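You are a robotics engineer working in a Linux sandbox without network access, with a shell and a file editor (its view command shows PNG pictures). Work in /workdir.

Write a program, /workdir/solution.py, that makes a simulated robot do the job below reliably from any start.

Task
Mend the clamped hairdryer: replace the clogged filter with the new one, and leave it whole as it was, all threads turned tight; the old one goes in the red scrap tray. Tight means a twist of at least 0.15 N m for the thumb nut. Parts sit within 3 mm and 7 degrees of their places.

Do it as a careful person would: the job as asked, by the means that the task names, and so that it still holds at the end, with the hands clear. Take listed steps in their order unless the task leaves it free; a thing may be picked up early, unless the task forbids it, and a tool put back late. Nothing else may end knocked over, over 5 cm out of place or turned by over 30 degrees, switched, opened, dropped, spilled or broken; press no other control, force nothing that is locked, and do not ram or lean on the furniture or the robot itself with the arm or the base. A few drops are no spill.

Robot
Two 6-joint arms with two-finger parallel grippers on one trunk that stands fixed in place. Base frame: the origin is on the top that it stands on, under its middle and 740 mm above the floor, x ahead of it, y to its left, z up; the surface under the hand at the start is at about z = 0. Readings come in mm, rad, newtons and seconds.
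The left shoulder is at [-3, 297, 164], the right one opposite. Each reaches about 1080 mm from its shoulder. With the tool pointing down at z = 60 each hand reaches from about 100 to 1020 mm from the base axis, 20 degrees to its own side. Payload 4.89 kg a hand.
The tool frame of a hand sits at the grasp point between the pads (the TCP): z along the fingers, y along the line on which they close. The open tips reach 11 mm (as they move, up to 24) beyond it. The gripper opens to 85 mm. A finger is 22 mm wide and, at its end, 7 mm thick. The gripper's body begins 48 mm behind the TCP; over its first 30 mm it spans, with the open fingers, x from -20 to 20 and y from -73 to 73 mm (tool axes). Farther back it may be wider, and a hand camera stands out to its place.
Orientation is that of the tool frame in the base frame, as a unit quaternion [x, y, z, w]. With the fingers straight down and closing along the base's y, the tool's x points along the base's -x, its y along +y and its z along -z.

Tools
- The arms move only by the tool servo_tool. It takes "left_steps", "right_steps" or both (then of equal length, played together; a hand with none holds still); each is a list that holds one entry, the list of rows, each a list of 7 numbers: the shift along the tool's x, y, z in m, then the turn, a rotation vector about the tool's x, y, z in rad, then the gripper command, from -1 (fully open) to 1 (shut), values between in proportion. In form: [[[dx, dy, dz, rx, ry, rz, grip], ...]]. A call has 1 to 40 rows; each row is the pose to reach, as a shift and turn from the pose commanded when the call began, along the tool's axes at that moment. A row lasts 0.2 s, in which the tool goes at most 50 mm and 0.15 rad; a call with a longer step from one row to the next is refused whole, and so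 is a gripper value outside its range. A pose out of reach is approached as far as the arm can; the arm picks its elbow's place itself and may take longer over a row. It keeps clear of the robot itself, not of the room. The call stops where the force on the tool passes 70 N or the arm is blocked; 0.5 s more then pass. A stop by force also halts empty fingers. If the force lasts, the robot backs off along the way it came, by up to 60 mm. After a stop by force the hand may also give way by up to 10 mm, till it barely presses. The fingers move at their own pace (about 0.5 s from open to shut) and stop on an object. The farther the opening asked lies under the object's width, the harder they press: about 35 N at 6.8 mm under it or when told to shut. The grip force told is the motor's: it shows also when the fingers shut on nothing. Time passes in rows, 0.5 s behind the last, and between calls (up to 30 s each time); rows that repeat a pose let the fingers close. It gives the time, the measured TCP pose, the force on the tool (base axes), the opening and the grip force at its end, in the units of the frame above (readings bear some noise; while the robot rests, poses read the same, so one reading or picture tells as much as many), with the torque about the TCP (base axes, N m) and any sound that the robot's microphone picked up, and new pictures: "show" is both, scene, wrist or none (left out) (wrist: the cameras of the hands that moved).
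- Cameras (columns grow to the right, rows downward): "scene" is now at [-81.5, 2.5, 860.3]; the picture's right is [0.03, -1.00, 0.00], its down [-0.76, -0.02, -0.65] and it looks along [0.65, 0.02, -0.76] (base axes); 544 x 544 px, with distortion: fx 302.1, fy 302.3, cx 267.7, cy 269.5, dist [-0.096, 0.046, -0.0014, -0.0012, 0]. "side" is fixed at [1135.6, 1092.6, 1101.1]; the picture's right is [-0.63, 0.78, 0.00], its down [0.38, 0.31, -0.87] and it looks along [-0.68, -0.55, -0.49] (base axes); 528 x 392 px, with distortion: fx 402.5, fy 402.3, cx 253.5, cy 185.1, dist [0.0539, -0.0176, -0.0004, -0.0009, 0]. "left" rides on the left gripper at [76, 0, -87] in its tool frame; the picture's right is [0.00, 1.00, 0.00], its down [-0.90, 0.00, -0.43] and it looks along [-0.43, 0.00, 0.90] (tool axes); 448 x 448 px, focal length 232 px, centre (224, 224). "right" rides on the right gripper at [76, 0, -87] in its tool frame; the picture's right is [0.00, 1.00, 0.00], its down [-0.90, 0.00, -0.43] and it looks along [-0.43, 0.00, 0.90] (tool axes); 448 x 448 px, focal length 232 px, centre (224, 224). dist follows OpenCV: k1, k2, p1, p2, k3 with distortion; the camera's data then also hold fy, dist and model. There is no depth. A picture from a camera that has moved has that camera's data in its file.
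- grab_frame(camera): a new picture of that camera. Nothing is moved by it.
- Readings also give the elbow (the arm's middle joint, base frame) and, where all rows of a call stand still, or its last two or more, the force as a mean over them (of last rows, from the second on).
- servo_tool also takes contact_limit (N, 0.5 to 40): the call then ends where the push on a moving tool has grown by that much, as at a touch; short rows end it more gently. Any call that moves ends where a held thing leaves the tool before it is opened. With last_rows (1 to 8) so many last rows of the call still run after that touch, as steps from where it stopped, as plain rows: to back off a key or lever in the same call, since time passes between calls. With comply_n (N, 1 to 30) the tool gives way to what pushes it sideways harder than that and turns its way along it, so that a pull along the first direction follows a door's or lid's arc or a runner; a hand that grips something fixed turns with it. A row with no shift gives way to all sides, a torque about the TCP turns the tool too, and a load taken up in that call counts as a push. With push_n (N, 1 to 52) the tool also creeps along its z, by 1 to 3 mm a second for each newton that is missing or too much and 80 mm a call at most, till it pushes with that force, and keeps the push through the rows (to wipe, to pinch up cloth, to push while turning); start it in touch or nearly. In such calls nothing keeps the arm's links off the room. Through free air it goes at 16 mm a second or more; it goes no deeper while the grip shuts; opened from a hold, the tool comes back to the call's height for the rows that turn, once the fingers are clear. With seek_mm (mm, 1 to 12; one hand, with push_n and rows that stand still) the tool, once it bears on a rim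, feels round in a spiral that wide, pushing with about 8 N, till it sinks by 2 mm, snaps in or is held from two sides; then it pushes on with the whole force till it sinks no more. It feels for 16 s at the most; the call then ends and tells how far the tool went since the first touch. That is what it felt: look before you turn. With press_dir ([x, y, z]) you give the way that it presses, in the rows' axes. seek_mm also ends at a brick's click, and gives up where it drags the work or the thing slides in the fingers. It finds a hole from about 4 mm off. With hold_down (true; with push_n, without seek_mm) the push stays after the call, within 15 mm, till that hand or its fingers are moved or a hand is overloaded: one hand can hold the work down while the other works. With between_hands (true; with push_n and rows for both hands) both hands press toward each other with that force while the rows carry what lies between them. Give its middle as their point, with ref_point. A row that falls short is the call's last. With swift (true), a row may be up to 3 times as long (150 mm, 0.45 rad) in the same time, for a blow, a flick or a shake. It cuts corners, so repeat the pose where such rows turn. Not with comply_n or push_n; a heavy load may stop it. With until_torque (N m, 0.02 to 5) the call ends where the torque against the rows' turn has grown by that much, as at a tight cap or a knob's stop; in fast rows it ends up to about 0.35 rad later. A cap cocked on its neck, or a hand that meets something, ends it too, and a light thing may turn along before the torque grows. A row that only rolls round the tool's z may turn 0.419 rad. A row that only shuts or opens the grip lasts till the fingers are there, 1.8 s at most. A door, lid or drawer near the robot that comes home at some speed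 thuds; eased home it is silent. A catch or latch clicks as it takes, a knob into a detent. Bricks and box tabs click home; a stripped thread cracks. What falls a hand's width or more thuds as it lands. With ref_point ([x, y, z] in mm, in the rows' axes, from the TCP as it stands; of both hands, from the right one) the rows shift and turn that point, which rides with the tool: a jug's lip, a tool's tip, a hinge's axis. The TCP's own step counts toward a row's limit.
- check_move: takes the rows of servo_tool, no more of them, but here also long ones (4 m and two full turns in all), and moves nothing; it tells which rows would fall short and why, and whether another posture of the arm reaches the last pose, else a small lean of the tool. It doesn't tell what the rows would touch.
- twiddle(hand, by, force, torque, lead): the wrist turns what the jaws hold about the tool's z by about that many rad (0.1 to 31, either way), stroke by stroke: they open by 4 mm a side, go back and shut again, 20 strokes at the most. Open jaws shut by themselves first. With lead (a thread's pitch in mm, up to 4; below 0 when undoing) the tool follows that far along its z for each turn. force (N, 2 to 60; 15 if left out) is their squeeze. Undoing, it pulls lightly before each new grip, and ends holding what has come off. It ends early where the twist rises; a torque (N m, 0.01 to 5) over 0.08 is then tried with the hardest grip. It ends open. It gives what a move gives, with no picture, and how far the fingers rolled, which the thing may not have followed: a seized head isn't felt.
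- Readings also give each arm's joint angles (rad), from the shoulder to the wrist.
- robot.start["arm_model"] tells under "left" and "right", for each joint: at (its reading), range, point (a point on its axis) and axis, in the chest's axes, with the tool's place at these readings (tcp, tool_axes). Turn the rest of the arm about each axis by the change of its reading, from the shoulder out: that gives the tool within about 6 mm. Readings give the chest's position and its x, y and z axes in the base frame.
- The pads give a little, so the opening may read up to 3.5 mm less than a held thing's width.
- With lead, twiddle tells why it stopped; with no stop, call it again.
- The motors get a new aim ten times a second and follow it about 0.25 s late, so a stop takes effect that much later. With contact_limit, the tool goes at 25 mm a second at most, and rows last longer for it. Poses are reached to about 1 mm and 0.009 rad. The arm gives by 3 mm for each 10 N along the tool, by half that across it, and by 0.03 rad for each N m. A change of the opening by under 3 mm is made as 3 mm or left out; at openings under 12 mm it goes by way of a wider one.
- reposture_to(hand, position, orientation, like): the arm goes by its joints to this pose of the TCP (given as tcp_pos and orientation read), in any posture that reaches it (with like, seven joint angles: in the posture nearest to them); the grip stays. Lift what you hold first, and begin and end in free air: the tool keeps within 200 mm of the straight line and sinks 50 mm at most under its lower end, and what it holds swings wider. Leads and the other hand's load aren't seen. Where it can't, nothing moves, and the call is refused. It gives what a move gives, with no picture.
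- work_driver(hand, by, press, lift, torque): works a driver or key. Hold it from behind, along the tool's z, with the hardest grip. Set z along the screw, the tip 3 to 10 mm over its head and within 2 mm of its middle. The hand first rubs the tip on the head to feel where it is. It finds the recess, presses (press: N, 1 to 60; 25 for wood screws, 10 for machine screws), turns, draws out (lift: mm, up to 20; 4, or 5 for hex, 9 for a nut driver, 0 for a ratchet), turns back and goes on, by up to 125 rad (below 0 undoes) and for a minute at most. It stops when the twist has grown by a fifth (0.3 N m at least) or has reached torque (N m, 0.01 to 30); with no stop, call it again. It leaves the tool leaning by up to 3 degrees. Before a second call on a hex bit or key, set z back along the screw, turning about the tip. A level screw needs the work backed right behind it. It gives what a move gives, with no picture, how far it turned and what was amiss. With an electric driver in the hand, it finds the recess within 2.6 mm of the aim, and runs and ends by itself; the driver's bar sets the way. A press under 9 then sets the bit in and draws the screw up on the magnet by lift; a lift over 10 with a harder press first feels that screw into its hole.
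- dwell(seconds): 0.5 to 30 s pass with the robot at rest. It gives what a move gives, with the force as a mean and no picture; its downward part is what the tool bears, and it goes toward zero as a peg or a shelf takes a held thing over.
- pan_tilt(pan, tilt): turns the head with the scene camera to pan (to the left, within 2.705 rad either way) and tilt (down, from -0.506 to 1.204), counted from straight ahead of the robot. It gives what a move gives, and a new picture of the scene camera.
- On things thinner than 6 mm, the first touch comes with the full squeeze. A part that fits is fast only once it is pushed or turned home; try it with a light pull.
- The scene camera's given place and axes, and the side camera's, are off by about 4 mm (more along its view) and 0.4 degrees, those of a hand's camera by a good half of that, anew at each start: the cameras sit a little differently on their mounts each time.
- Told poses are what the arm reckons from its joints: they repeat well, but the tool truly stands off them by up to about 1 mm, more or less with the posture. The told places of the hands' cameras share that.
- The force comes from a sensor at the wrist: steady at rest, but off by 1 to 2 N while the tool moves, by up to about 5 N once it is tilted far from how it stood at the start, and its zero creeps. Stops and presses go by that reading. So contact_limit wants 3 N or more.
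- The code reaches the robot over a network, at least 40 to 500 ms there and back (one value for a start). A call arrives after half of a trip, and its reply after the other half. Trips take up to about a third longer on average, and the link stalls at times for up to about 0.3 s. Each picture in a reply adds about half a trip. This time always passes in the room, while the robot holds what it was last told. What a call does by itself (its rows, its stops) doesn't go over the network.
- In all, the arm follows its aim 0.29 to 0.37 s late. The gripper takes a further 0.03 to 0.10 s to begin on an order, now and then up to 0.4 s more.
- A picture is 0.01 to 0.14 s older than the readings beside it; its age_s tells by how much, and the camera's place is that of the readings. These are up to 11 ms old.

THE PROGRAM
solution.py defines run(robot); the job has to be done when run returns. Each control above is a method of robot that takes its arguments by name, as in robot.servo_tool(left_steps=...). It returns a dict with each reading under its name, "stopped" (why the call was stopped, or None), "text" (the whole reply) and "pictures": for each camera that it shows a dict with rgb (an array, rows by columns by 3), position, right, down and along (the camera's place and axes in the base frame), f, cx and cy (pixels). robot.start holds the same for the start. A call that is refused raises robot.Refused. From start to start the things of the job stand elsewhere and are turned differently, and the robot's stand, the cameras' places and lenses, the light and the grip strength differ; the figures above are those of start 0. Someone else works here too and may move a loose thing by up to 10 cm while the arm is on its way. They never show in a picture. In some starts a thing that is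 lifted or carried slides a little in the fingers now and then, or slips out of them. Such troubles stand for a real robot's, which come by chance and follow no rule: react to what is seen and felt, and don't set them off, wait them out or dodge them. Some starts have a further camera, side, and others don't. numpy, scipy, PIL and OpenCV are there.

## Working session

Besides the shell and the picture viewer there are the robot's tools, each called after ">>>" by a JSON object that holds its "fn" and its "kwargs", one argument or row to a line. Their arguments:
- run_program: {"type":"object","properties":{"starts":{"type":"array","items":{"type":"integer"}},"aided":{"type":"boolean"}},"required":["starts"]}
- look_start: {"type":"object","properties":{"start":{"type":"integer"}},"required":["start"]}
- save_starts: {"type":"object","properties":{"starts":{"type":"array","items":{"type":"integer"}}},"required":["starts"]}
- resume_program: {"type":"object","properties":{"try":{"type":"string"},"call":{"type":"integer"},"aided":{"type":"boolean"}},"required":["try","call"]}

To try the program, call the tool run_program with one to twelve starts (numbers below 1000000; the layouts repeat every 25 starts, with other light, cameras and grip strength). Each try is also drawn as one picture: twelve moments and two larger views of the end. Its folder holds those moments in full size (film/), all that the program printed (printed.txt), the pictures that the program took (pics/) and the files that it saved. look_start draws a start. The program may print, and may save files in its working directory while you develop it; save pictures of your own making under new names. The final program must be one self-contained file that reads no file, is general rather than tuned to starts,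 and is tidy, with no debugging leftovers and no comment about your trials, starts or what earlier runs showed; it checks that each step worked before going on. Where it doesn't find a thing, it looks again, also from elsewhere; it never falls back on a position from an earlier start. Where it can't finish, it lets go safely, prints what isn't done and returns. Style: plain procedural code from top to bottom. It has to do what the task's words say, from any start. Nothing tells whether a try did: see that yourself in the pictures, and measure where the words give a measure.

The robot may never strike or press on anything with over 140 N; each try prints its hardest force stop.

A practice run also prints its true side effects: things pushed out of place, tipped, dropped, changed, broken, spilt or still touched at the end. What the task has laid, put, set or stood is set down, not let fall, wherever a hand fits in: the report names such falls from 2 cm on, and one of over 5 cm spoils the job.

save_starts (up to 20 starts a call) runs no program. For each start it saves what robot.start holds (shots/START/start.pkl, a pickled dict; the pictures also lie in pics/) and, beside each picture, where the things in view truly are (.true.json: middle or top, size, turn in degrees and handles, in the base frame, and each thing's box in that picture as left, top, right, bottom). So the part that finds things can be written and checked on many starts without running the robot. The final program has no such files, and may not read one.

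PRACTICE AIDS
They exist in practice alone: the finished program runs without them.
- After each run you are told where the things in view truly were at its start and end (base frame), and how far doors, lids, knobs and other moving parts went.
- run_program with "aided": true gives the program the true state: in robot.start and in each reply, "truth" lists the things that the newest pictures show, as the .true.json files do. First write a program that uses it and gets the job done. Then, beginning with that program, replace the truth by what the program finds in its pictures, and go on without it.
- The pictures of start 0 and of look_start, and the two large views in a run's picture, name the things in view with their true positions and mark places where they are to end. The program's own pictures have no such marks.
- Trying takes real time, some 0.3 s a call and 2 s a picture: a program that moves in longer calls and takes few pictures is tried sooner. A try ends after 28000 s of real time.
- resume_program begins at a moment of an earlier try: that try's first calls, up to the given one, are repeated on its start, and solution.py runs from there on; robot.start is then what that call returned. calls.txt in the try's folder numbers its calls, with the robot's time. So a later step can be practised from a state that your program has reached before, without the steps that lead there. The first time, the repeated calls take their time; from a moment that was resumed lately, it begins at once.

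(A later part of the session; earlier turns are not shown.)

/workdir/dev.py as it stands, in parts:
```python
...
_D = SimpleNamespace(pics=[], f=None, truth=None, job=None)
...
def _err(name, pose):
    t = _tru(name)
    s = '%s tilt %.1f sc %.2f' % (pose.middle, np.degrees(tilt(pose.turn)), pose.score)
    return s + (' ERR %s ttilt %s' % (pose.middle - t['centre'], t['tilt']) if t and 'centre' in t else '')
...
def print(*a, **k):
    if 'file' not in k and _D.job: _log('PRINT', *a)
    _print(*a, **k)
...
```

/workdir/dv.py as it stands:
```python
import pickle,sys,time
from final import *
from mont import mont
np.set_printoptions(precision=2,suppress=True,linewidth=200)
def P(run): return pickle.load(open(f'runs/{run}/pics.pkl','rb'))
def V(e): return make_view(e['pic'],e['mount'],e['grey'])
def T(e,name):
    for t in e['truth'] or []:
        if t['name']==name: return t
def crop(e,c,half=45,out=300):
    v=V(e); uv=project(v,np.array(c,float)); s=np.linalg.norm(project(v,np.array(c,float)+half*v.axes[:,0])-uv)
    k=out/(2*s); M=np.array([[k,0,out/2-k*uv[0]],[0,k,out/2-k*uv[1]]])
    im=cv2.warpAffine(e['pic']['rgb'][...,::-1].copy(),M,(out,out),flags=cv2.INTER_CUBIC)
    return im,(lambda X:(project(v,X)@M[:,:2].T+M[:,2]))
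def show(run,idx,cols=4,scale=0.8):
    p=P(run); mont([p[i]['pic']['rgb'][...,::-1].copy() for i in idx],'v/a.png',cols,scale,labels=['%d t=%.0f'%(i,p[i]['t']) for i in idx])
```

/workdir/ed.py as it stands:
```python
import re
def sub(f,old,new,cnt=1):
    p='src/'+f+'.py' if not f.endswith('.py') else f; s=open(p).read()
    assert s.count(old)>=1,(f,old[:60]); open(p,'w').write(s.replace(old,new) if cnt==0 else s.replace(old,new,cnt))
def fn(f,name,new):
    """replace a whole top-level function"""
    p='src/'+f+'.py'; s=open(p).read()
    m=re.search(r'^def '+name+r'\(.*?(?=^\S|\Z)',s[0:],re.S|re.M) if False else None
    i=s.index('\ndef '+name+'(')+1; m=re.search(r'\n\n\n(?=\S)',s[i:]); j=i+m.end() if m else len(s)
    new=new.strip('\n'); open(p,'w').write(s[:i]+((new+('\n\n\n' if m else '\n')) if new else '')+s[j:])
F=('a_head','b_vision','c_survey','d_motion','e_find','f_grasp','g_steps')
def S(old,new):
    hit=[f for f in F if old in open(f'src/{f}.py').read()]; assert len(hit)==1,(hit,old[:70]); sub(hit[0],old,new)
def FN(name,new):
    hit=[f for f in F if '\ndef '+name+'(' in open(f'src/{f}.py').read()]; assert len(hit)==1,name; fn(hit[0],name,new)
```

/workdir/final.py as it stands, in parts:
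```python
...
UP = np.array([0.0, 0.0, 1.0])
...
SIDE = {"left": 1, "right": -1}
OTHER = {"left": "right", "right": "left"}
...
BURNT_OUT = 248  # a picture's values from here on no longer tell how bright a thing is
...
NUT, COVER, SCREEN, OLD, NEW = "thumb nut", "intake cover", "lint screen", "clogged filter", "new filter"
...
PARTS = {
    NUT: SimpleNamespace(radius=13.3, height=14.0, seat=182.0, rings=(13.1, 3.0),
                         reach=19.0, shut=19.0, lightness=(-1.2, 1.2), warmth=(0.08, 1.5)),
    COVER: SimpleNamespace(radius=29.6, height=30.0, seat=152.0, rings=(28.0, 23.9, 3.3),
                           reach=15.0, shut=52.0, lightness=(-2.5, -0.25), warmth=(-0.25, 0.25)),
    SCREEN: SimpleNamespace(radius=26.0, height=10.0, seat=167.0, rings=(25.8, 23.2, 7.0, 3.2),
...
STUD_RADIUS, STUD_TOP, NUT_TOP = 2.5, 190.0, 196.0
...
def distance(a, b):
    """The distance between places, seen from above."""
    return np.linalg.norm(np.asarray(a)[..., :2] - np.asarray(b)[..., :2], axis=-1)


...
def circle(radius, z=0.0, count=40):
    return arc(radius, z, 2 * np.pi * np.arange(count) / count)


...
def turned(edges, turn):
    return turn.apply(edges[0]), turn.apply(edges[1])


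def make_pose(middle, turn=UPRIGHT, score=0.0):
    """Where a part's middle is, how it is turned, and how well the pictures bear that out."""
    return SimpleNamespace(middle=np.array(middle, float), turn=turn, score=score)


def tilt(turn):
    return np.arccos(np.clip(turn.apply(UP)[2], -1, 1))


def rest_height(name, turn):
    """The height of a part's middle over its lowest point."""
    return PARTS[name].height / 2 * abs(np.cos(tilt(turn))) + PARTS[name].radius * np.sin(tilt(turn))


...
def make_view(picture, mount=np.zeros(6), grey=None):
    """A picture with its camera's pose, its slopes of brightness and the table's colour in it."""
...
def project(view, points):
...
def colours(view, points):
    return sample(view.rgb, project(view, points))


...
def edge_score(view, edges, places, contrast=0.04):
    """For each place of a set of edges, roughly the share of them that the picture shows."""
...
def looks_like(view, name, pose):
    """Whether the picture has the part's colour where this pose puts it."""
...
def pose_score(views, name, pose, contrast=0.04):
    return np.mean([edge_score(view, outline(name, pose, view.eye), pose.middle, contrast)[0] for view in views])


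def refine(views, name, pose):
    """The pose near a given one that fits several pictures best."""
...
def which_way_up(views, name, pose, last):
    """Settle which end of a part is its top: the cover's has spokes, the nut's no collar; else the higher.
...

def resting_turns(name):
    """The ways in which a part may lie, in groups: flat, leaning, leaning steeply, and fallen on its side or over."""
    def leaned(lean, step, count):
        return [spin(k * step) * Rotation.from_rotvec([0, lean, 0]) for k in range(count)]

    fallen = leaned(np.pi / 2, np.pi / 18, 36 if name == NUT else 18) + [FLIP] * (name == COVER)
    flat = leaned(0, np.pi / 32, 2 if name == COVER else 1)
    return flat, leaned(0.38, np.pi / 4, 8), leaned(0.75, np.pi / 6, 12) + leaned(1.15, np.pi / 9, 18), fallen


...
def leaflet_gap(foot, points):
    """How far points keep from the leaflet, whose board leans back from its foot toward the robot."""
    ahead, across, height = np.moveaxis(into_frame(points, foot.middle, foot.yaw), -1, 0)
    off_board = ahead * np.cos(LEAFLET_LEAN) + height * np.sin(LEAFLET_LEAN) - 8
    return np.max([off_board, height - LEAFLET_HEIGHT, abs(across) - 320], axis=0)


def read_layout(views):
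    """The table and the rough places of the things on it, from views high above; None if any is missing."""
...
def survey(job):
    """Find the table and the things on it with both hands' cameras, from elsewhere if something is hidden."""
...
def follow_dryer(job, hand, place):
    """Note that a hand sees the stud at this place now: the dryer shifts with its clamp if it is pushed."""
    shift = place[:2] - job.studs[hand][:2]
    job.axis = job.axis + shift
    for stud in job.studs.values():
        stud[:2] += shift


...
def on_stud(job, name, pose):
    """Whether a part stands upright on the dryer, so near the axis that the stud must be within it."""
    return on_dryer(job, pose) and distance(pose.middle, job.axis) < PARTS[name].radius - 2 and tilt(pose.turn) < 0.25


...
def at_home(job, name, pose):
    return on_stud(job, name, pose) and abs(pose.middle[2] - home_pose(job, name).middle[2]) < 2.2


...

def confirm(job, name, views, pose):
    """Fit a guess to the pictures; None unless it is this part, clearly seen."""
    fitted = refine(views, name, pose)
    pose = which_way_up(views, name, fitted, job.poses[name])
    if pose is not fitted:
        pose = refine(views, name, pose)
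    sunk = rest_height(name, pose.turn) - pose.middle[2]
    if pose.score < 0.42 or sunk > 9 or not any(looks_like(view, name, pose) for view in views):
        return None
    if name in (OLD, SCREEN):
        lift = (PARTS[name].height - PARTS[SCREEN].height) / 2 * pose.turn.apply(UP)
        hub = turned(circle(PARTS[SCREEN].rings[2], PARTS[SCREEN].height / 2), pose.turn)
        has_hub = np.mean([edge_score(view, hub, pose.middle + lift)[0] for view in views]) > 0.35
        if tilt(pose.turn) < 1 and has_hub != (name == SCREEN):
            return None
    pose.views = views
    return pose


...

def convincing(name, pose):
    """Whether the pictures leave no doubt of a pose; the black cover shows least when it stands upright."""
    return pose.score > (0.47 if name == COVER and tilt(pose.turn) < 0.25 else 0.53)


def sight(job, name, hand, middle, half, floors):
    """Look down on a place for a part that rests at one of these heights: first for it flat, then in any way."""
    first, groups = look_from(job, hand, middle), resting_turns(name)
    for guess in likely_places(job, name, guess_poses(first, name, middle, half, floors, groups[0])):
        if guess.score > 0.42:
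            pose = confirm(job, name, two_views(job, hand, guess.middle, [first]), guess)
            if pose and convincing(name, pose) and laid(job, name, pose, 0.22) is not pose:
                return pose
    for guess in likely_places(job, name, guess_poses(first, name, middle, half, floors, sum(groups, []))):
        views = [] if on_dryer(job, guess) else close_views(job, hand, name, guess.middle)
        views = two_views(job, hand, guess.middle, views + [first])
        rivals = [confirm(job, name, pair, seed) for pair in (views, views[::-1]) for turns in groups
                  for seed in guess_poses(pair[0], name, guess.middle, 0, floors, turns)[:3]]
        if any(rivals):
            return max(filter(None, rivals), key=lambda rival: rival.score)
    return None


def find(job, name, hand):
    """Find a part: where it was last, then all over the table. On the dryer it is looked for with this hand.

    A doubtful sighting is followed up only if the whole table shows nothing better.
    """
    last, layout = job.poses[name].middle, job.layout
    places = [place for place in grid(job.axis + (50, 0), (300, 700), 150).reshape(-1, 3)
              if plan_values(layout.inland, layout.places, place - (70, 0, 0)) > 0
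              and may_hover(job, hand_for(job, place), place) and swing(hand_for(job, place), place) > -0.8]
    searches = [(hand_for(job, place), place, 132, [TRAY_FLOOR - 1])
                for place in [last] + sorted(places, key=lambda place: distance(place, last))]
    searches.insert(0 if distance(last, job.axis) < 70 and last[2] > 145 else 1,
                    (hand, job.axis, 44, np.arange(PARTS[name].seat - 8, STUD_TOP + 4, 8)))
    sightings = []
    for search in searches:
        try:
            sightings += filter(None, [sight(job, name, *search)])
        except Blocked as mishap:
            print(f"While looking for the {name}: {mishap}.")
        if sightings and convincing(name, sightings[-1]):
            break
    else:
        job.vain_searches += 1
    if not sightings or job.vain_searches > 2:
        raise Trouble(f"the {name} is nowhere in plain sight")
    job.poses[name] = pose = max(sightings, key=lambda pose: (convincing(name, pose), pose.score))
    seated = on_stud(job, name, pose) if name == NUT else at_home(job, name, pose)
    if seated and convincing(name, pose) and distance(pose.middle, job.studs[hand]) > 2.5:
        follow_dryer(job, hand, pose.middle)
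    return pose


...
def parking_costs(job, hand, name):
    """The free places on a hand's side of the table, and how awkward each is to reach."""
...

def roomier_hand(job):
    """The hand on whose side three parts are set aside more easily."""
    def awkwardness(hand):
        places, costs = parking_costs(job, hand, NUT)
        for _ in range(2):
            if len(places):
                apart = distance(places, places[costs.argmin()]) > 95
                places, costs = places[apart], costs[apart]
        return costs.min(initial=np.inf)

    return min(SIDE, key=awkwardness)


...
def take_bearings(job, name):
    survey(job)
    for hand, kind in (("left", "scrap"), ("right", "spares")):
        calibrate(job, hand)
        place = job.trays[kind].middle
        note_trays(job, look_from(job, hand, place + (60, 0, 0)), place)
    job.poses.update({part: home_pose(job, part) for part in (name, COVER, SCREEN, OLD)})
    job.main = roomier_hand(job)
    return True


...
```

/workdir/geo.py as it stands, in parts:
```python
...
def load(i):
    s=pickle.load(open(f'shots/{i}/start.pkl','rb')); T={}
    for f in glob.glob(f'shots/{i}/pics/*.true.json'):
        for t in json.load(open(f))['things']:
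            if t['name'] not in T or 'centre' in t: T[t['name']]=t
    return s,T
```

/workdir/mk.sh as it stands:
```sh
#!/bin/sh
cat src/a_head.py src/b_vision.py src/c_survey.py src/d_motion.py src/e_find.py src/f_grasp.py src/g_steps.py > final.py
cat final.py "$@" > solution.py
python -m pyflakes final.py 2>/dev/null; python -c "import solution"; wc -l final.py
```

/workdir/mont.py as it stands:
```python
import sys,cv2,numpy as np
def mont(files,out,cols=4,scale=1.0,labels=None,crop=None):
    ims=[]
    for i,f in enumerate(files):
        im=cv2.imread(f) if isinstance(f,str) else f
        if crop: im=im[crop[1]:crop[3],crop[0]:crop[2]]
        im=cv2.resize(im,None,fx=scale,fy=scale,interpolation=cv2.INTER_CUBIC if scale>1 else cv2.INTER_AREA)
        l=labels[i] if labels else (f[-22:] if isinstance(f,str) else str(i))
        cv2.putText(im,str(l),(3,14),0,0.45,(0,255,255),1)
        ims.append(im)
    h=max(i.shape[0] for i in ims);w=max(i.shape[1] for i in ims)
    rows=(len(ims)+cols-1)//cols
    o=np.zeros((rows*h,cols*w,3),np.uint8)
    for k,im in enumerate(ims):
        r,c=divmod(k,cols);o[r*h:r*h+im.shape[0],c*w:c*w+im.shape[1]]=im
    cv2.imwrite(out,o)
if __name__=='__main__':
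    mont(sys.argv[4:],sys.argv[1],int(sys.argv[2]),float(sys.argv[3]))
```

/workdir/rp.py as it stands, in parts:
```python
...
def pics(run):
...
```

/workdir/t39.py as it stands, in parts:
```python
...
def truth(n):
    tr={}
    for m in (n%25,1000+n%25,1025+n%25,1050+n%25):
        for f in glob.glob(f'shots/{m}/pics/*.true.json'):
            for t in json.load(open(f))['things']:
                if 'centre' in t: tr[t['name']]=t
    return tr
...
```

View /workdir/v/a.png

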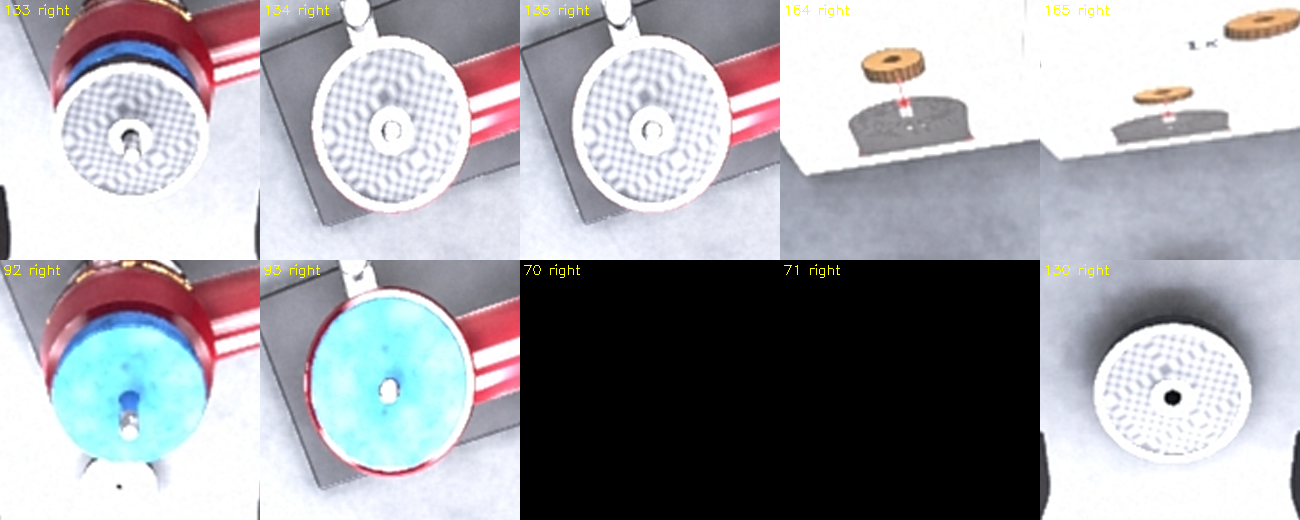

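```bash
cd /workdir && grep -E "^15(1|2|3|4|5)" runs/034_start74/dev.txt | cut -c1-150 | head -8; python - <<'E'
from dv import *
p=P('034_start74')
for ks,c in (((133,134),(485,2.5,172)),((135,134),(485,2.5,172)),((35,36),(485,2.7,172)),((39,40),(629,-4,5)),((41,42),(629,-4,5)),((43,44),(629,-4,5))):
    vs=[V(p[k]) for k in ks]; q=refine(vs,SCREEN,make_pose(c))
    print(ks,q.middle,'tilt %.1f'%np.degrees(tilt(q.turn)),'sc %.2f'%q.score,[[round(float(edge_score(v,circle(r,5),np.array(c,float),k)[0]),2) for r in PARTS[SCREEN].rings] for v in vs for k in (0.04,0.015)], [np.median(colours(v,c+circle(15,5)[0]),0) for v in vs])
E
```

```text
1511.3     servo_tool right [486.1   2.2 184.2] F [0.5, -0.2, 1.9] T [0.11, 0.11, 0.03] w 51.8 27.5 seek stopped in row 5 (right hand): it sank and be
1551.7   reject lint screen pic 135 [479.7   0.1 181.3] tilt 21.8 sc 0.43 ERR [-5.3 -1.9  9.3] ttilt 0
1551.7   reject lint screen pic 135 [485.4   2.2 180.4] tilt 43.0 sc 0.42 ERR [0.4 0.2 8.4] ttilt 0
1551.7   reject lint screen pic 135 [473.1   2.7 184.8] tilt 65.9 sc 0.41 ERR [-11.9   0.7  12.8] ttilt 0
1551.7   reject lint screen pic 135 [481.    3.7 188.4] tilt 43.0 sc 0.38 ERR [-4.   1.7 16.4] ttilt 0
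1551.7   reject lint screen pic 135 [475.2   6.8 185. ] tilt 90.0 sc 0.31 ERR [-9.8  4.8 13. ] ttilt 0
1551.7   reject lint screen pic 135 [472.6   2.2 185. ] tilt 90.0 sc 0.28 ERR [-12.4   0.2  13. ] ttilt 0
1551.7   reject lint screen pic 135 [497.1 -19.  217. ] tilt 90.0 sc 0.28 ERR [ 12.1 -21.   45. ] ttilt 0
(133, 134) [485.2    2.12 172.35] tilt 2.6 sc 0.50 [[0.44, 0.5, 0.42, 0.5], [0.52, 0.64, 0.5, 0.51], [0.73, 0.44, 0.53, 0.14], [0.83, 0.53, 0.71, 0.19]] [array([221.01, 224.74, 237.94], dtype=float32), array([229.98, 231.74, 242.78], dtype=float32)]
(135, 134) [485.39   2.39 174.67] tilt 7.1 sc 0.55 [[0.74, 0.38, 0.5, 0.18], [0.83, 0.46, 0.68, 0.14], [0.73, 0.44, 0.53, 0.14], [0.83, 0.53, 0.71, 0.19]] [array([234.8 , 237.59, 247.7 ], dtype=float32), array([229.98, 231.74, 242.78], dtype=float32)]
(35, 36) [485.17   2.7  172.56] tilt 2.4 sc 0.55 [[0.39, 0.36, 0.37, 0.76], [0.42, 0.52, 0.45, 0.79], [0.83, 0.56, 0.64, 0.38], [0.91, 0.65, 0.77, 0.41]] [array([234.61, 236.24, 247.1 ], dtype=float32), array([218.18, 219.87, 231.56], dtype=float32)]
(39, 40) [628.28  -3.7    6.82] tilt 5.8 sc 0.46 [[0.81, 0.1, 0.03, 0.77], [0.9, 0.21, 0.08, 0.78], [0.73, 0.02, 0.01, 0.78], [0.89, 0.04, 0.04, 0.8]] [array([253.72, 253.59, 254.62], dtype=float32), array([254.37, 254.42, 254.69], dtype=float32)]
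(41, 42) [629.71  -3.5    4.58] tilt 3.7 sc 0.54 [[0.72, 0.16, 0.09, 0.86], [0.86, 0.3, 0.18, 0.86], [0.79, 0.13, 0.26, 0.9], [0.9, 0.23, 0.43, 0.9]] [array([250.46, 251.21, 253.39], dtype=float32), array([247.68, 248.61, 252.69], dtype=float32)]
(43, 44) [629.68  -3.4    4.73] tilt 3.6 sc 0.45 [[0.57, 0.05, 0.02, 0.82], [0.68, 0.1, 0.03, 0.82], [0.68, 0.04, 0.12, 0.89], [0.8, 0.07, 0.21, 0.89]] [array([254.39, 254.58, 254.68], dtype=float32), array([253.27, 253.48, 254.12], dtype=float32)]
```

```bash
cd /workdir && python - <<'E'
from dv import *
p=P('034_start74')
for k in range(45,74):
    e=p[k]; v=V(e); c=np.array([485,2.5,167.]); uv=project(v,c)
    if 20<uv[0]<428 and 20<uv[1]<300: print(k,e['cam'],np.median(colours(v,c+circle(15)[0]),0),'%.2f'%pose_score([v],OLD,make_pose(c-7.5*UP)),looks_like(v,OLD,make_pose(c-7.5*UP)))
E
cat > t43.py <<'E'
from t39 import *
for d in sorted(glob.glob('runs/02[89]_*'),key=lambda d:int(d[14:])):
    n=int(d[14:]); ps=pickle.load(open(d+'/survey.pkl','rb')); tr=truth(n); L=Fi.read_layout([make_view(p) for p in ps[:2]])
    ax=np.array(tr[NUT]['centre'][:2])
    J=SimpleNamespace(layout=L,axis=ax,handle=np.radians(tr['clamped hairdryer']['yaw']),poses={NEW:make_pose(tr[NEW]['centre'])},
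       trays={k:SimpleNamespace(middle=np.array([*tr[m]['centre'][:2],0]),yaw=np.radians(tr[m]['yaw']-90)) for k,m in (('scrap','red scrap tray'),('spares','spares tray'))})
    out=[]
    for hand in SIDE:
        places,costs=parking_costs(J,hand,NUT)
        for _ in range(2):
            if len(places):
                apart=distance(places,places[costs.argmin()])>95; places,costs=places[apart],costs[apart]
        out.append('%s %4.0f %s'%(hand,costs.min(initial=np.inf),places[costs.argmin()][:2] if len(costs) else ''))
    print(n,*out)
E
python t43.py
```

```text
45 right [239.9  232.32 226.7 ] 0.60 True
46 right [253.91 252.74 250.46] 0.23 True
47 right [233.32 226.   221.56] 0.62 True
48 right [247.55 242.35 237.89] 0.47 True
49 right [221.23 215.72 208.16] 0.56 True
50 right [253.41 252.92 248.62] 0.57 True
55 right [235.74 228.32 222.75] 0.33 True
58 right [233.62 225.84 220.54] 0.55 True
59 right [252.78 252.07 249.15] 0.57 True
69 right [254.72 253.64 253.07] 0.45 True
0 left  243 [510. 378.] right  304 [ 537. -450.]
1 left  201 [588. 324.] right  508 [ 585. -546.]
2 left  332 [594. 468.] right  340 [ 591. -450.]
3 left  379 [591. 240.] right  158 [ 528. -333.]
5 left  284 [447. 366.] right  272 [ 636. -447.]
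6 left  213 [435. 363.] right  229 [ 393. -342.]
7 left  401 [609. 192.] right  353 [ 543. -468.]
8 left  365 [588. 465.] right  269 [ 576. -450.]
9 left  276 [546. 417.] right  342 [ 546. -450.]
10 left  209 [588. 369.] right  551 [ 555. -552.]
12 left  357 [675. 312.] right  169 [ 435. -360.]
13 left  236 [588.  21.] right  363 [ 609. -162.]
14 left  528 [714. 360.] right  134 [ 429. -357.]
15 left  415 [489. 456.] right  265 [ 591. -450.]
16 left  441 [639. 555.] right  174 [ 642. -333.]
17 left  201 [516. 336.] right  232 [ 690. -168.]
18 left  337 [696. 285.] right  168 [ 519. -366.]
19 left  500 [678. 387.] right  169 [ 444. -348.]
20 left  318 [660. 132.] right  201 [ 594. -408.]
21 left  265 [396. 354.] right  240 [ 627. -141.]
22 left  255 [363. 348.] right  295 [ 495. -426.]
1003 left  388 [591. 240.] right  158 [ 516. -336.]
1008 left  351 [591. 462.] right  293 [ 639. -147.]
1011 left  207 [540. 360.] right  489 [ 537. -543.]
```

```bash
cd /workdir && cat > e18.py <<'E'
from ed import *
S('''def resting_turns(name):''','''def hub_fits(views, name, pose):
    """Whether a grey disc has a hub if it is taken for the screen and none otherwise, as far as the views can tell."""
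    top = pose.middle + PARTS[name].height / 2 * pose.turn.apply(UP)
    hub, face = (turned(circle(radius), pose.turn) for radius in (PARTS[SCREEN].rings[2], 15))
    if tilt(pose.turn) > 1 or np.median([colours(view, top + face[0]) for view in views]) > BURNT_OUT - 10:
        return True
    return (np.mean([edge_score(view, hub, top)[0] for view in views]) > 0.35) == (name == SCREEN)


def resting_turns(name):''')
FN('confirm','''
def confirm(job, name, views, pose):
    """Fit a guess to the pictures; None unless it is this part, clearly seen, and not a picture on the leaflet."""
    fitted = refine(views, name, pose)
    pose = which_way_up(views, name, fitted, job.poses[name])
    if pose is not fitted:
        pose = refine(views, name, pose)
    sunk = rest_height(name, pose.turn) - pose.middle[2]
    if pose.score < 0.42 or sunk > 9 or leaflet_gap(job.layout.leaflet, pose.middle) < 0:
        return None
    if not any(looks_like(view, name, pose) for view in views):
        return None
    if name in (OLD, SCREEN) and not hub_fits(views, name, pose):
        return None
    pose.views = views
    return pose
''')
FN('convincing','''
def convincing(job, name, pose):
    """Whether the pictures leave no doubt of a pose.

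    Less is asked of the black cover when it stands upright, and least of a part that stands where it is expected.
    """
    if tilt(pose.turn) > 0.25:
        return pose.score > 0.53
    expected = np.linalg.norm(pose.middle - job.poses[name].middle) < 7
    return pose.score > (0.44 if expected else 0.47 if name == COVER else 0.53)
''')
S('''            if pose and convincing(name, pose) and laid''','''            if pose and convincing(job, name, pose) and laid''')
S('''    """Find a part: where it was last, then all over the table. On the dryer it is looked for with this hand.
''','''    """Find a part: where it was last, then all over the table. On the dryer this hand looks for it first.
''')
S('''    searches.insert(0 if distance(last, job.axis) < 70 and last[2] > 145 else 1,
                    (hand, job.axis, 44, np.arange(PARTS[name].seat - 8, STUD_TOP + 4, 8)))
''','''    stack = job.axis, 44, np.arange(PARTS[name].seat - 8, STUD_TOP + 4, 8)
    searches.insert(0 if distance(last, job.axis) < 70 and last[2] > 145 else 1, (hand, *stack))
    searches.insert(2, (OTHER[hand], *stack))
''')
S('''        if sightings and convincing(name, sightings[-1]):''','''        if sightings and convincing(job, name, sightings[-1]):''')
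S('''    job.poses[name] = pose = max(sightings, key=lambda pose: (convincing(name, pose), pose.score))
    seated = on_stud(job, name, pose) if name == NUT else at_home(job, name, pose)
    if seated and convincing(name, pose) and distance(pose.middle, job.studs[hand]) > 2.5:
        follow_dryer(job, hand, pose.middle)
''','''    pose = max(sightings, key=lambda pose: (convincing(job, name, pose), pose.score))
    seated = on_stud(job, name, pose) if name == NUT else at_home(job, name, pose)
    if seated and convincing(job, name, pose) and distance(pose.middle, job.studs[hand]) > 2.5:
        follow_dryer(job, hand, pose.middle)
    job.poses[name] = pose
''')
FN('roomier_hand','''
def better_hand(job):
    """The hand on whose side three parts are set aside more easily, unless its camera is dazzled."""
    def awkwardness(hand):
        places, costs = parking_costs(job, hand, NUT)
        for _ in range(2):
            if len(places):
                apart = distance(places, places[costs.argmin()]) > 95
                places, costs = places[apart], costs[apart]
        return costs.min(initial=np.inf) + 300 * (job.greys[hand].mean() > BURNT_OUT - 30)

    return min(SIDE, key=awkwardness)
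''')
S('job.main = roomier_hand(job)','job.main = better_hand(job)')
E
python e18.py && ./mk.sh && awk 'length>120' final.py; grep -n "convincing(" final.py
cat > bright.py <<'E'

_look0 = look
def look(job, hand):
    r = job.robot.grab_frame(camera=hand); _D.truth = r.get('truth'); _D.job = job
    p = dict(r['pictures'][hand]); rgb = p['rgb'].astype(np.float32)
    gains = job.__dict__.setdefault('gains', {})
    if hand not in gains or job.layout_n < 2 and p['position'][2] < 400 and not gains[hand][1]:
        top = rgb[:230].reshape(-1, 3); g = np.median(top[np.ptp(top, axis=1) < 40].mean(axis=1))
        gains[hand] = (max(1.0, 228 / g), p['position'][2] < 400)
    job.layout_n = 0
    p['rgb'] = np.clip(rgb * gains[hand][0], 0, 255).astype(np.uint8)
    _D.pics.append(dict(cam=hand, pic=p, mount=job.mounts[hand], grey=job.greys.get(hand), truth=_D.truth, t=job.state['time'],
                        tcp=job.state[hand + '_tcp_pos'], ori=job.state[hand + '_orientation'], w=job.state[hand + '_width'], held=job.held and job.held.name))
    return make_view(p, job.mounts[hand], job.greys.get(hand))
E
sed -i 's/ or job.layout_n < 2 and p/ or p/; /job.layout_n = 0/d' bright.py; ./mk.sh dev.py bright.py
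```

```text
1572 final.py
906:def convincing(job, name, pose):
923:            if pose and convincing(job, name, pose) and laid(job, name, pose, 0.22) is not pose:
955:        if sightings and convincing(job, name, sightings[-1]):
961:    pose = max(sightings, key=lambda pose: (convincing(job, name, pose), pose.score))
963:    if seated and convincing(job, name, pose) and distance(pose.middle, job.studs[hand]) > 2.5:
1572 final.py
```

>>> {"fn": "run_program", "kwargs": {
  "starts": [74,72,66,20],
  "aided": true
}}

```text
start 74: the program ran to its end; ended at 3358 s after 950 calls; force stops 0; side effects: none; picture: runs/035_start74/film.png
truly, at the start (base frame, mm): clamped hairdryer middle [463.0, 33.0, 95.0], turned 107.0 degrees; new filter middle [538.0, -272.0, 12.0], turned -152.0 degrees; lint screen middle [485.0, 3.0, 172.0], turned 107.0 degrees; intake cover middle [485.0, 3.0, 167.0], turned 107.0 degrees; thumb nut middle [485.0, 3.0, 189.0], turned 107.0 degrees; red scrap tray top [542.0, 260.0, 5.0], turned 81.0 degrees; spares tray middle [570.0, -297.0, 6.0], turned 71.0 degrees; red scrap tray middle [542.0, 260.0, 11.0], turned 81.0 degrees
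truly, at the end (base frame, mm): clamped hairdryer middle [468.0, 33.0, 95.0], turned 105.0 degrees; new filter middle [445.0, -186.0, 8.0], turned -163.0 degrees; lint screen middle [541.0, 258.0, 10.0], turned 106.0 degrees; intake cover middle [377.0, 255.0, 15.0], turned 101.0 degrees; thumb nut middle [363.0, 349.0, 7.0], turned 165.0 degrees; clogged filter middle [489.0, 1.0, 160.0], turned 58.0 degrees; red scrap tray top [542.0, 260.0, 5.0], turned 81.0 degrees; red scrap tray middle [542.0, 260.0, 11.0], turned 81.0 degrees; spares tray middle [570.0, -297.0, 6.0], turned 71.0 degrees
truly, parts that move: pink aftercare box lid turns from 90 (shut) to 0 (open) degrees: 0 at the start, 0 to 0 on the way, 0 at the end; pink aftercare box lid flap turns from 90 (shut) to 0 (open) degrees: 0 at the start, 0 to 0 on the way, 0 at the end
The new filter: it is no longer where it was seen.
The new filter: its hole did not find the stud.
The new filter: its hole did not find the stud.
The new filter: its hole did not find the stud.
The new filter: its hole did not find the stud.
The new filter: its hole did not find the stud.
While letting go: it slipped out of the fingers.
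The new filter: its hole did not find the stud.
The new filter: its hole did not find the stud.
The new filter: its hole did not find the stud.
Stopped: the new filter would not go where it belongs.
Not done: fit the new filter; refit the lint screen; refit the intake cover; screw the thumb nut tight; see that the clogged filter is still in the scrap tray.
pics 234 real 4116 cpu 871 sim 3358

start 72: the program ran to its end; ended at 1085 s after 489 calls; force stops 0; side effects: none; picture: runs/035_start72/film.png
truly, at the start (base frame, mm): clamped hairdryer middle [543.0, 14.0, 95.0], turned 53.0 degrees; new filter middle [562.0, -244.0, 12.0], turned -118.0 degrees; lint screen middle [532.0, -21.0, 172.0], turned 53.0 degrees; intake cover middle [532.0, -21.0, 167.0], turned 53.0 degrees; thumb nut middle [532.0, -21.0, 189.0], turned 53.0 degrees; red scrap tray top [512.0, 233.0, 5.0], turned 82.0 degrees; red scrap tray middle [512.0, 233.0, 11.0], turned 82.0 degrees; spares tray middle [524.0, -258.0, 6.0], turned 77.0 degrees
truly, at the end (base frame, mm): clamped hairdryer middle [543.0, 14.0, 95.0], turned 53.0 degrees; new filter middle [531.0, -22.0, 160.0], turned -104.0 degrees; lint screen middle [531.0, -22.0, 172.0], turned 47.0 degrees; intake cover middle [531.0, -22.0, 167.0], turned 56.0 degrees; thumb nut middle [531.0, -21.0, 189.0], turned 85.0 degrees; clogged filter middle [510.0, 233.0, 12.0], turned 51.0 degrees; red scrap tray top [512.0, 233.0, 5.0], turned 82.0 degrees; spares tray middle [524.0, -258.0, 6.0], turned 77.0 degrees; red scrap tray middle [512.0, 233.0, 11.0], turned 82.0 degrees
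The new filter: its hole did not find the stud.
While letting go: it slipped out of the fingers.
The thumb nut: it is no longer where it was seen.
The hairdryer is mended.
pics 114 real 1621 cpu 48 sim 1085

start 66: the program ran to its end; ended at 4255 s after 1263 calls; force stops 0; side effects: none; picture: runs/035_start66/film.png
truly, at the start (base frame, mm): clamped hairdryer middle [652.0, 137.0, 95.0], turned 58.0 degrees; new filter middle [505.0, -173.0, 12.0], turned -104.0 degrees; intake cover middle [643.0, 101.0, 167.0], turned 58.0 degrees; thumb nut middle [643.0, 101.0, 189.0], turned 58.0 degrees; red scrap tray top [553.0, 369.0, 5.0], turned 110.0 degrees; dryer leaflet middle [288.0, 155.0, 133.0], turned 94.0 degrees; red scrap tray middle [553.0, 369.0, 11.0], turned 110.0 degrees; spares tray middle [555.0, -174.0, 6.0], turned 97.0 degrees
truly, at the end (base frame, mm): clamped hairdryer middle [652.0, 138.0, 95.0], turned 58.0 degrees; new filter middle [634.0, 570.0, 8.0], turned -101.0 degrees; lint screen middle [552.0, 369.0, 10.0], turned 58.0 degrees; intake cover middle [704.0, 413.0, 15.0], turned 58.0 degrees; thumb nut middle [495.0, 188.0, 7.0], turned -38.0 degrees; clogged filter middle [643.0, 102.0, 160.0], turned 92.0 degrees; red scrap tray top [553.0, 369.0, 5.0], turned 110.0 degrees; red scrap tray middle [553.0, 369.0, 11.0], turned 110.0 degrees; spares tray middle [555.0, -174.0, 6.0], turned 97.0 degrees
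The new filter: its hole did not find the stud.
While letting go: it slipped out of the fingers.
The new filter: its hole did not find the stud.
While letting go: it slipped out of the fingers.
The new filter: its hole did not find the stud.
The new filter: its hole did not find the stud.
The new filter: its hole did not find the stud.
While letting go: it slipped out of the fingers.
The new filter: its hole did not find the stud.
While letting go: it slipped out of the fingers.
The new filter: its hole did not find the stud.
The new filter: the left hand did not reach its aim.
The new filter: its hole did not find the stud.
Stopped: the new filter would not go where it belongs.
Not done: fit the new filter; refit the lint screen; refit the intake cover; screw the thumb nut tight; see that the clogged filter is still in the scrap tray.
pics 347 real 5184 cpu 1377 sim 4255

start 20: the program ran to its end; ended at 13 s after 12 calls; force stops 0; side effects: none; picture: runs/035_start20/film.png
truly, at the start (base frame, mm): clamped hairdryer middle [533.0, 51.0, 95.0], turned 102.0 degrees; new filter middle [545.0, -277.0, 12.0], turned 72.0 degrees; lint screen middle [552.0, 19.0, 172.0], turned 102.0 degrees; intake cover middle [552.0, 19.0, 167.0], turned 102.0 degrees; thumb nut middle [552.0, 19.0, 189.0], turned 102.0 degrees; red scrap tray top [524.0, 263.0, 5.0], turned 85.0 degrees; spares tray middle [531.0, -243.0, 6.0], turned 95.0 degrees; dryer leaflet middle [217.0, -34.0, 133.0], turned 99.0 degrees
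truly, at the end (base frame, mm): clamped hairdryer middle [533.0, 51.0, 95.0], turned 102.0 degrees; new filter middle [545.0, -277.0, 12.0], turned 72.0 degrees; lint screen middle [552.0, 19.0, 172.0], turned 102.0 degrees; intake cover middle [552.0, 19.0, 167.0], turned 102.0 degrees; thumb nut middle [552.0, 19.0, 189.0], turned 102.0 degrees; red scrap tray top [524.0, 263.0, 5.0], turned 85.0 degrees
Stopped: the dryer, its leaflet, the scrap tray and the new filter are not all in sight.
Not done: find the dryer and the trays; undo the thumb nut; take off the intake cover; take off the lint screen; put the clogged filter in the scrap tray; fit the new filter; refit the lint screen; refit the intake cover; screw the thumb nut tight; see that the clogged filter is still in the scrap tray.
pics 6 real 12 cpu 1 sim 12
```

```bash
cd /workdir && for n in 74 66; do echo == $n; grep -E "find |set down|PRINT|cal " runs/035_start$n/dev.txt | cut -c1-140 | sed -n '1,26p'; done; python - <<'E'
from dv import *
p=P('035_start20'); mont([e['pic']['rgb'][...,::-1].copy() for e in p],'v/a.png',3,0.8,labels=[e['cam'] for e in p])
E
```

```text
== 74
  32.9 cal left [-0.8 -0.   2.2] [0.1 0.  0. ] [485.    2.7] handle 112 107.0 [485.0, 3.0, 189.0]
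  67.5 cal right [ 0.3  2.1 -5.5] [0.  0.2 0.1] [485.2   2.9] handle 113 107.0 [485.0, 3.0, 189.0]
  81.6 find thumb nut pic 19 [485.    3.  189.3] tilt 2.1 sc 0.82 ERR [-0.   0.   0.3] ttilt 0
 172.0 find thumb nut pic 22 [484.9   2.4 191.2] tilt 2.9 sc 0.83 ERR [-0.1 -0.6  0.2] ttilt 0
 261.4 find thumb nut pic 25 [485.2   2.6 193.1] tilt 0.9 sc 0.85 ERR [ 0.2 -0.4  0.1] ttilt 0
 352.7   set down left [363. 348.   0.] yaw 0.00 lean 0.00 swing -0.21
 356.7 find thumb nut pic 28 [362.6 349.2   6.4] tilt 2.2 sc 0.84 ERR [-0.4  0.2 -0.6] ttilt 0
 366.8 find intake cover pic 30 [485.1   2.7 167.3] tilt 0.7 sc 0.61 ERR [ 0.1 -0.3  0.3] ttilt 0
 407.8   set down left [378. 255.   0.] yaw 0.00 lean 0.00 swing 0.10
 412.1 find intake cover pic 34 [377.3 255.   14.5] tilt 0.9 sc 0.73 ERR [ 0.3 -0.  -0.5] ttilt 0
2368.3 find lint screen pic 171 [445.8 -26.8  26.5] tilt 77.1 sc 0.46
2390.9 find clogged filter pic 173 [484.3   2.4 169.4] tilt 2.7 sc 0.54
2439.1   set down left [539.4 258.3   5. ] yaw 0.00 lean 0.00 swing 0.06
2442.8 find clogged filter pic 178 [540.5 258.2   7.8] tilt 2.5 sc 0.90
2453.9 find new filter pic 181 [ 537.1 -272.2   12.6] tilt 1.5 sc 0.74 ERR [-0.9 -0.2  0.6] ttilt 0
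2475.1 PRINT The new filter: it is no longer where it was seen.
2484.2 find new filter pic 185 [ 593.3 -303.1   12.5] tilt 1.5 sc 0.71 ERR [-0.7 -0.1  0.5] ttilt 0
2581.4 PRINT The new filter: its hole did not find the stud.
2605.1   set down right [ 444. -186.    0.] yaw 0.00 lean 0.00 swing 0.25
2608.8 find new filter pic 191 [ 447.2 -186.7    8.2] tilt 1.6 sc 0.87 ERR [-0.8  0.3  0.2] ttilt 0
2678.1 PRINT The new filter: its hole did not find the stud.
2701.1   set down right [ 444. -186.    0.] yaw 0.00 lean 0.00 swing 0.25
2704.8 find new filter pic 197 [ 444.8 -186.4    8.2] tilt 0.8 sc 0.84 ERR [-0.2 -0.4  0.2] ttilt 0
2774.0 PRINT The new filter: its hole did not find the stud.
2798.0   set down right [ 444. -186.    0.] yaw 0.00 lean 0.00 swing 0.25
2802.6 find new filter pic 204 [ 443.6 -186.3    8. ] tilt 3.8 sc 0.83 ERR [-0.4 -0.3 -0. ] ttilt 0
== 66
  29.1 cal left [-0.2  0.3 -0.7] [-0.   0.1 -0.1] [644.1 101.9] handle 63 58.0 [643.0, 101.0, 189.0]
  57.3 cal right [-2.2  1.   3.3] [ 0.1 -0.1  0.1] [643.3 101.8] handle 67 58.0 [643.0, 101.0, 189.0]
  69.3 find thumb nut pic 19 [643.7 102.  188.6] tilt 1.4 sc 0.83 ERR [ 0.7  1.  -0.4] ttilt 0
 153.0 find thumb nut pic 22 [643.9 101.6 191.5] tilt 1.0 sc 0.85 ERR [-0.1  0.6  0.5] ttilt 0
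 239.5 find thumb nut pic 25 [643.9 101.9 193.4] tilt 1.5 sc 0.86 ERR [-0.1  0.9  0.4] ttilt 0
 308.8   set down left [495. 189.   0.] yaw 0.00 lean 0.00 swing 0.21
 311.8 find thumb nut pic 28 [495.4 189.    5.2] tilt 0.9 sc 0.91 ERR [ 0.4  1.  -1.8] ttilt 0
 320.3 find intake cover pic 30 [644.7 101.7 166.3] tilt 1.8 sc 0.63 ERR [ 0.7  0.7 -0.7] ttilt 0
 357.8   set down left [705. 414.   0.] yaw 0.00 lean 0.00 swing -0.20
 361.3 find intake cover pic 34 [705.3 413.3  13.7] tilt 2.6 sc 0.69 ERR [ 1.3  0.3 -1.3] ttilt 0
2019.7 find lint screen pic 157 [611.  131.9  21.4] tilt 67.8 sc 0.46
3331.5 find clogged filter pic 277 [643.5 101.7 169.7] tilt 0.3 sc 0.46
3381.4   set down left [550.9 370.4   5. ] yaw 0.00 lean 0.00 swing -0.17
3384.3 find clogged filter pic 282 [552.5 369.7   8.1] tilt 4.3 sc 0.91
3393.6 find new filter pic 285 [ 503.5 -172.    11.2] tilt 7.8 sc 0.71 ERR [-1.5  1.  -0.8] ttilt 0
3480.8 PRINT The new filter: its hole did not find the stud.
3483.2 PRINT While letting go: it slipped out of the fingers.
3562.6 find new filter pic 300 [643.6 101.5 174.6] tilt 4.6 sc 0.62 ERR [ 0.6  0.5 -0.4] ttilt 0
3616.1 PRINT The new filter: its hole did not find the stud.
3618.4 PRINT While letting go: it slipped out of the fingers.
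3623.3 find new filter pic 307 [643.4 101.7 174.5] tilt 3.8 sc 0.59 ERR [-0.6  0.7 -0.5] ttilt 0
3692.3 PRINT The new filter: its hole did not find the stud.
3714.1   set down left [528. 507.   0.] yaw 0.00 lean 0.00 swing -0.47
3717.9 find new filter pic 313 [527.9 507.    8.6] tilt 0.8 sc 0.85 ERR [-0.1  0.   0.6] ttilt 0
3803.6 PRINT The new filter: its hole did not find the stud.
3827.2   set down left [522. 510.   0.] yaw 0.00 lean 0.00 swing -0.48
```

View /workdir/v/a.png

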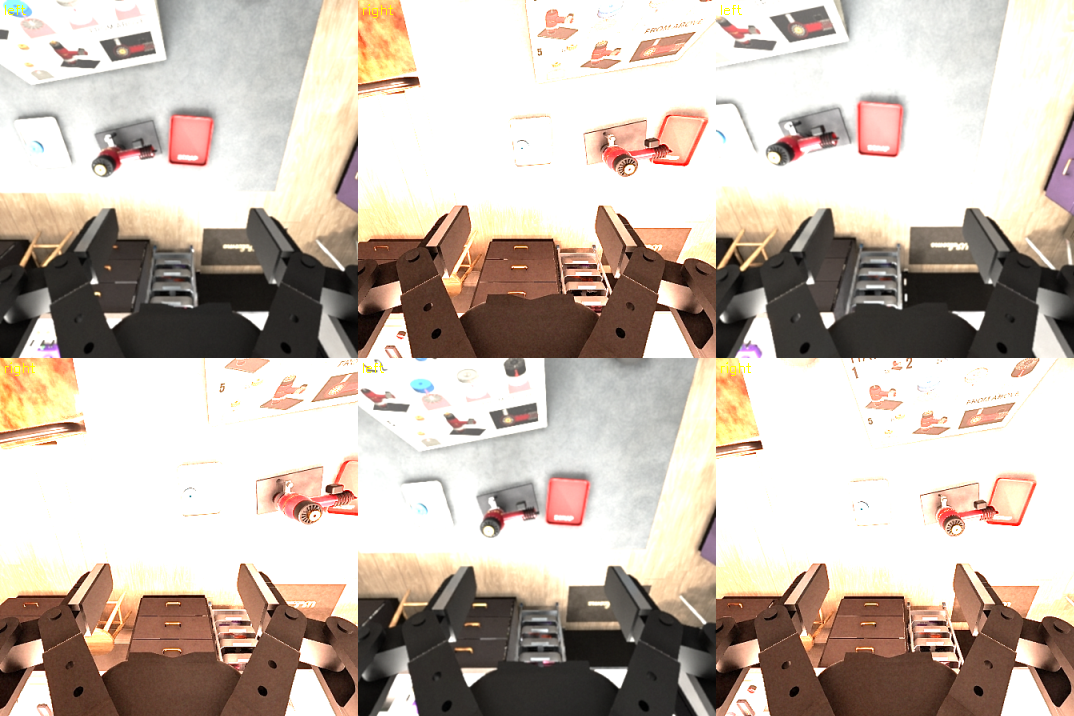

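```bash
cd /workdir && grep -A14 "find new filter" runs/035_start72/dev.txt | grep -v grasps | cut -c1-170 | head -16; python - <<'E'
from dv import *
ims=[];labs=[]
for run,c,ks in (('035_start74',(485,2.5,172),(35,36,37)),('035_start66',(643.5,101.5,172),(35,36,37)),('035_start72',(531.5,-21,172),(35,36))):
    p=P(run); print(run,{e['cam']:e['grey'].round().tolist() for e in p if e['grey'] is not None})
    for k in ks:
        v=V(p[k]); ims.append(crop(p[k],c,45,260)[0]); labs.append('%s %d %s'%(run[9:],k,p[k]['cam']))
        print(k,[round(float(edge_score(v,circle(r,5),np.array(c,float))[0]),2) for r in PARTS[SCREEN].rings],np.median(colours(v,c+circle(15,5)[0]),0))
mont(ims,'v/a.png',4,1.0,labels=labs)
E
```

```text
 441.9 find new filter pic 50 [ 561.6 -244.4   15.5] tilt 2.9 sc 0.79 ERR [-0.4 -0.4  3.5] ttilt 0
 446.0   stud [532.2 -21.2 190. ] off [ 0.  -0.7  0. ] 0.60
 446.0   tray spares (array([ 518.3, -257.4]), -11) [([524.0, -258.0, 6.0], 77.0)]
 458.9   recheck 6 new filter pic 52 [1.2 0.1 0. ] [ 562.9 -244.2   12.5] tilt 0.0 sc 0.82 ERR [ 0.9 -0.2  0.5] ttilt 0
 458.9   recheck 2.4 new filter pic 52 [1.4 0.2 0. ] [ 562.9 -244.2   12.5] tilt 0.0 sc 0.82 ERR [ 0.9 -0.2  0.5] ttilt 0
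 466.6   recheck 3 new filter pic 53 [-0.3 -0.   0. ] [ 562.6 -244.2   12.5] tilt 0.0 sc 0.85 ERR [ 0.6 -0.2  0.5] ttilt 0
 471.1     servo_tool right [ 562.6 -243.8   28.6] F [0.0, 0.2, 2.1] T [-0.03, 0.03, 0.01] w 42.9 5.1  stopped in row 16 (right hand): the held thing left the tool; the c
 482.3   held new filter pic 54 slide [-0.   0.  -0.5] w 42.6 3.2 [532.4 -21.  208.2] tilt 0.3 sc 0.77 ERR [0.4 1.  0.2] ttilt 0
 488.9     servo_tool right [532.3 -20.9 204.4] F [0.0, 0.4, 0.8] T [-0.07, -0.02, 0.01] w 42.6 3.1  stopped in row 11 (right hand): the force on the tool changed by as m
 491.9     servo_tool right [532.1 -20.8 200.2] F [0.0, -0.2, 0.4] T [0.03, -0.02, 0.0] w 43.7 0.0 seek stopped in row 5 (right hand): the held thing left the tool; the c
 494.7     servo_tool right [532.3 -20.4 189.4] F [0.6, -0.1, 0.9] T [0.04, 0.01, -0.02] w 43.7 0.3  stopped in row 11 (right hand): the force on the tool changed by as m
 512.2     servo_tool right [533.4 -17.  186.7] F [-0.5, -0.1, 3.4] T [-0.07, 0.0, 0.0] w 43.7 0.2 seek 
--
 537.1 find new filter pic 57 [530.4 -21.2 162.4] tilt 1.6 sc 0.69 ERR [-0.6 -0.2  2.4] ttilt 0
 538.2   stud [530.9 -20.8 190. ] off [-1.3 -0.3  0. ] 0.60
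 541.9   recheck 6 new filter pic 59 [1.2 0.1 0. ] [531.5 -21.1 159.5] tilt 0.0 sc 0.66 ERR [ 0.5 -0.1 -0.5] ttilt 0
035_start74 {'left': [216.0, 231.0, 253.0], 'right': [229.0, 234.0, 248.0]}
35 [0.39, 0.24, 0.28, 0.52] [243.36 250.04 255.  ]
36 [0.41, 0.07, 0.17, 0.62] [237.65 247.26 254.68]
37 [0.52, 0.22, 0.31, 0.17] [237.99 250.26 255.  ]
035_start66 {'left': [217.0, 221.0, 229.0], 'right': [222.0, 228.0, 230.0]}
35 [0.46, 0.3, 0.46, 0.64] [221.82 228.02 240.83]
36 [0.65, 0.12, 0.25, 0.28] [254.2 255.  255. ]
37 [0.43, 0.01, -0.02, 0.73] [255. 255. 255.]
035_start72 {'left': [227.0, 234.0, 239.0], 'right': [225.0, 235.0, 242.0]}
35 [0.45, 0.55, 0.53, 0.45] [203.3  209.47 215.65]
36 [0.82, 0.23, 0.36, 0.49] [242.67 249.43 252.14]
```

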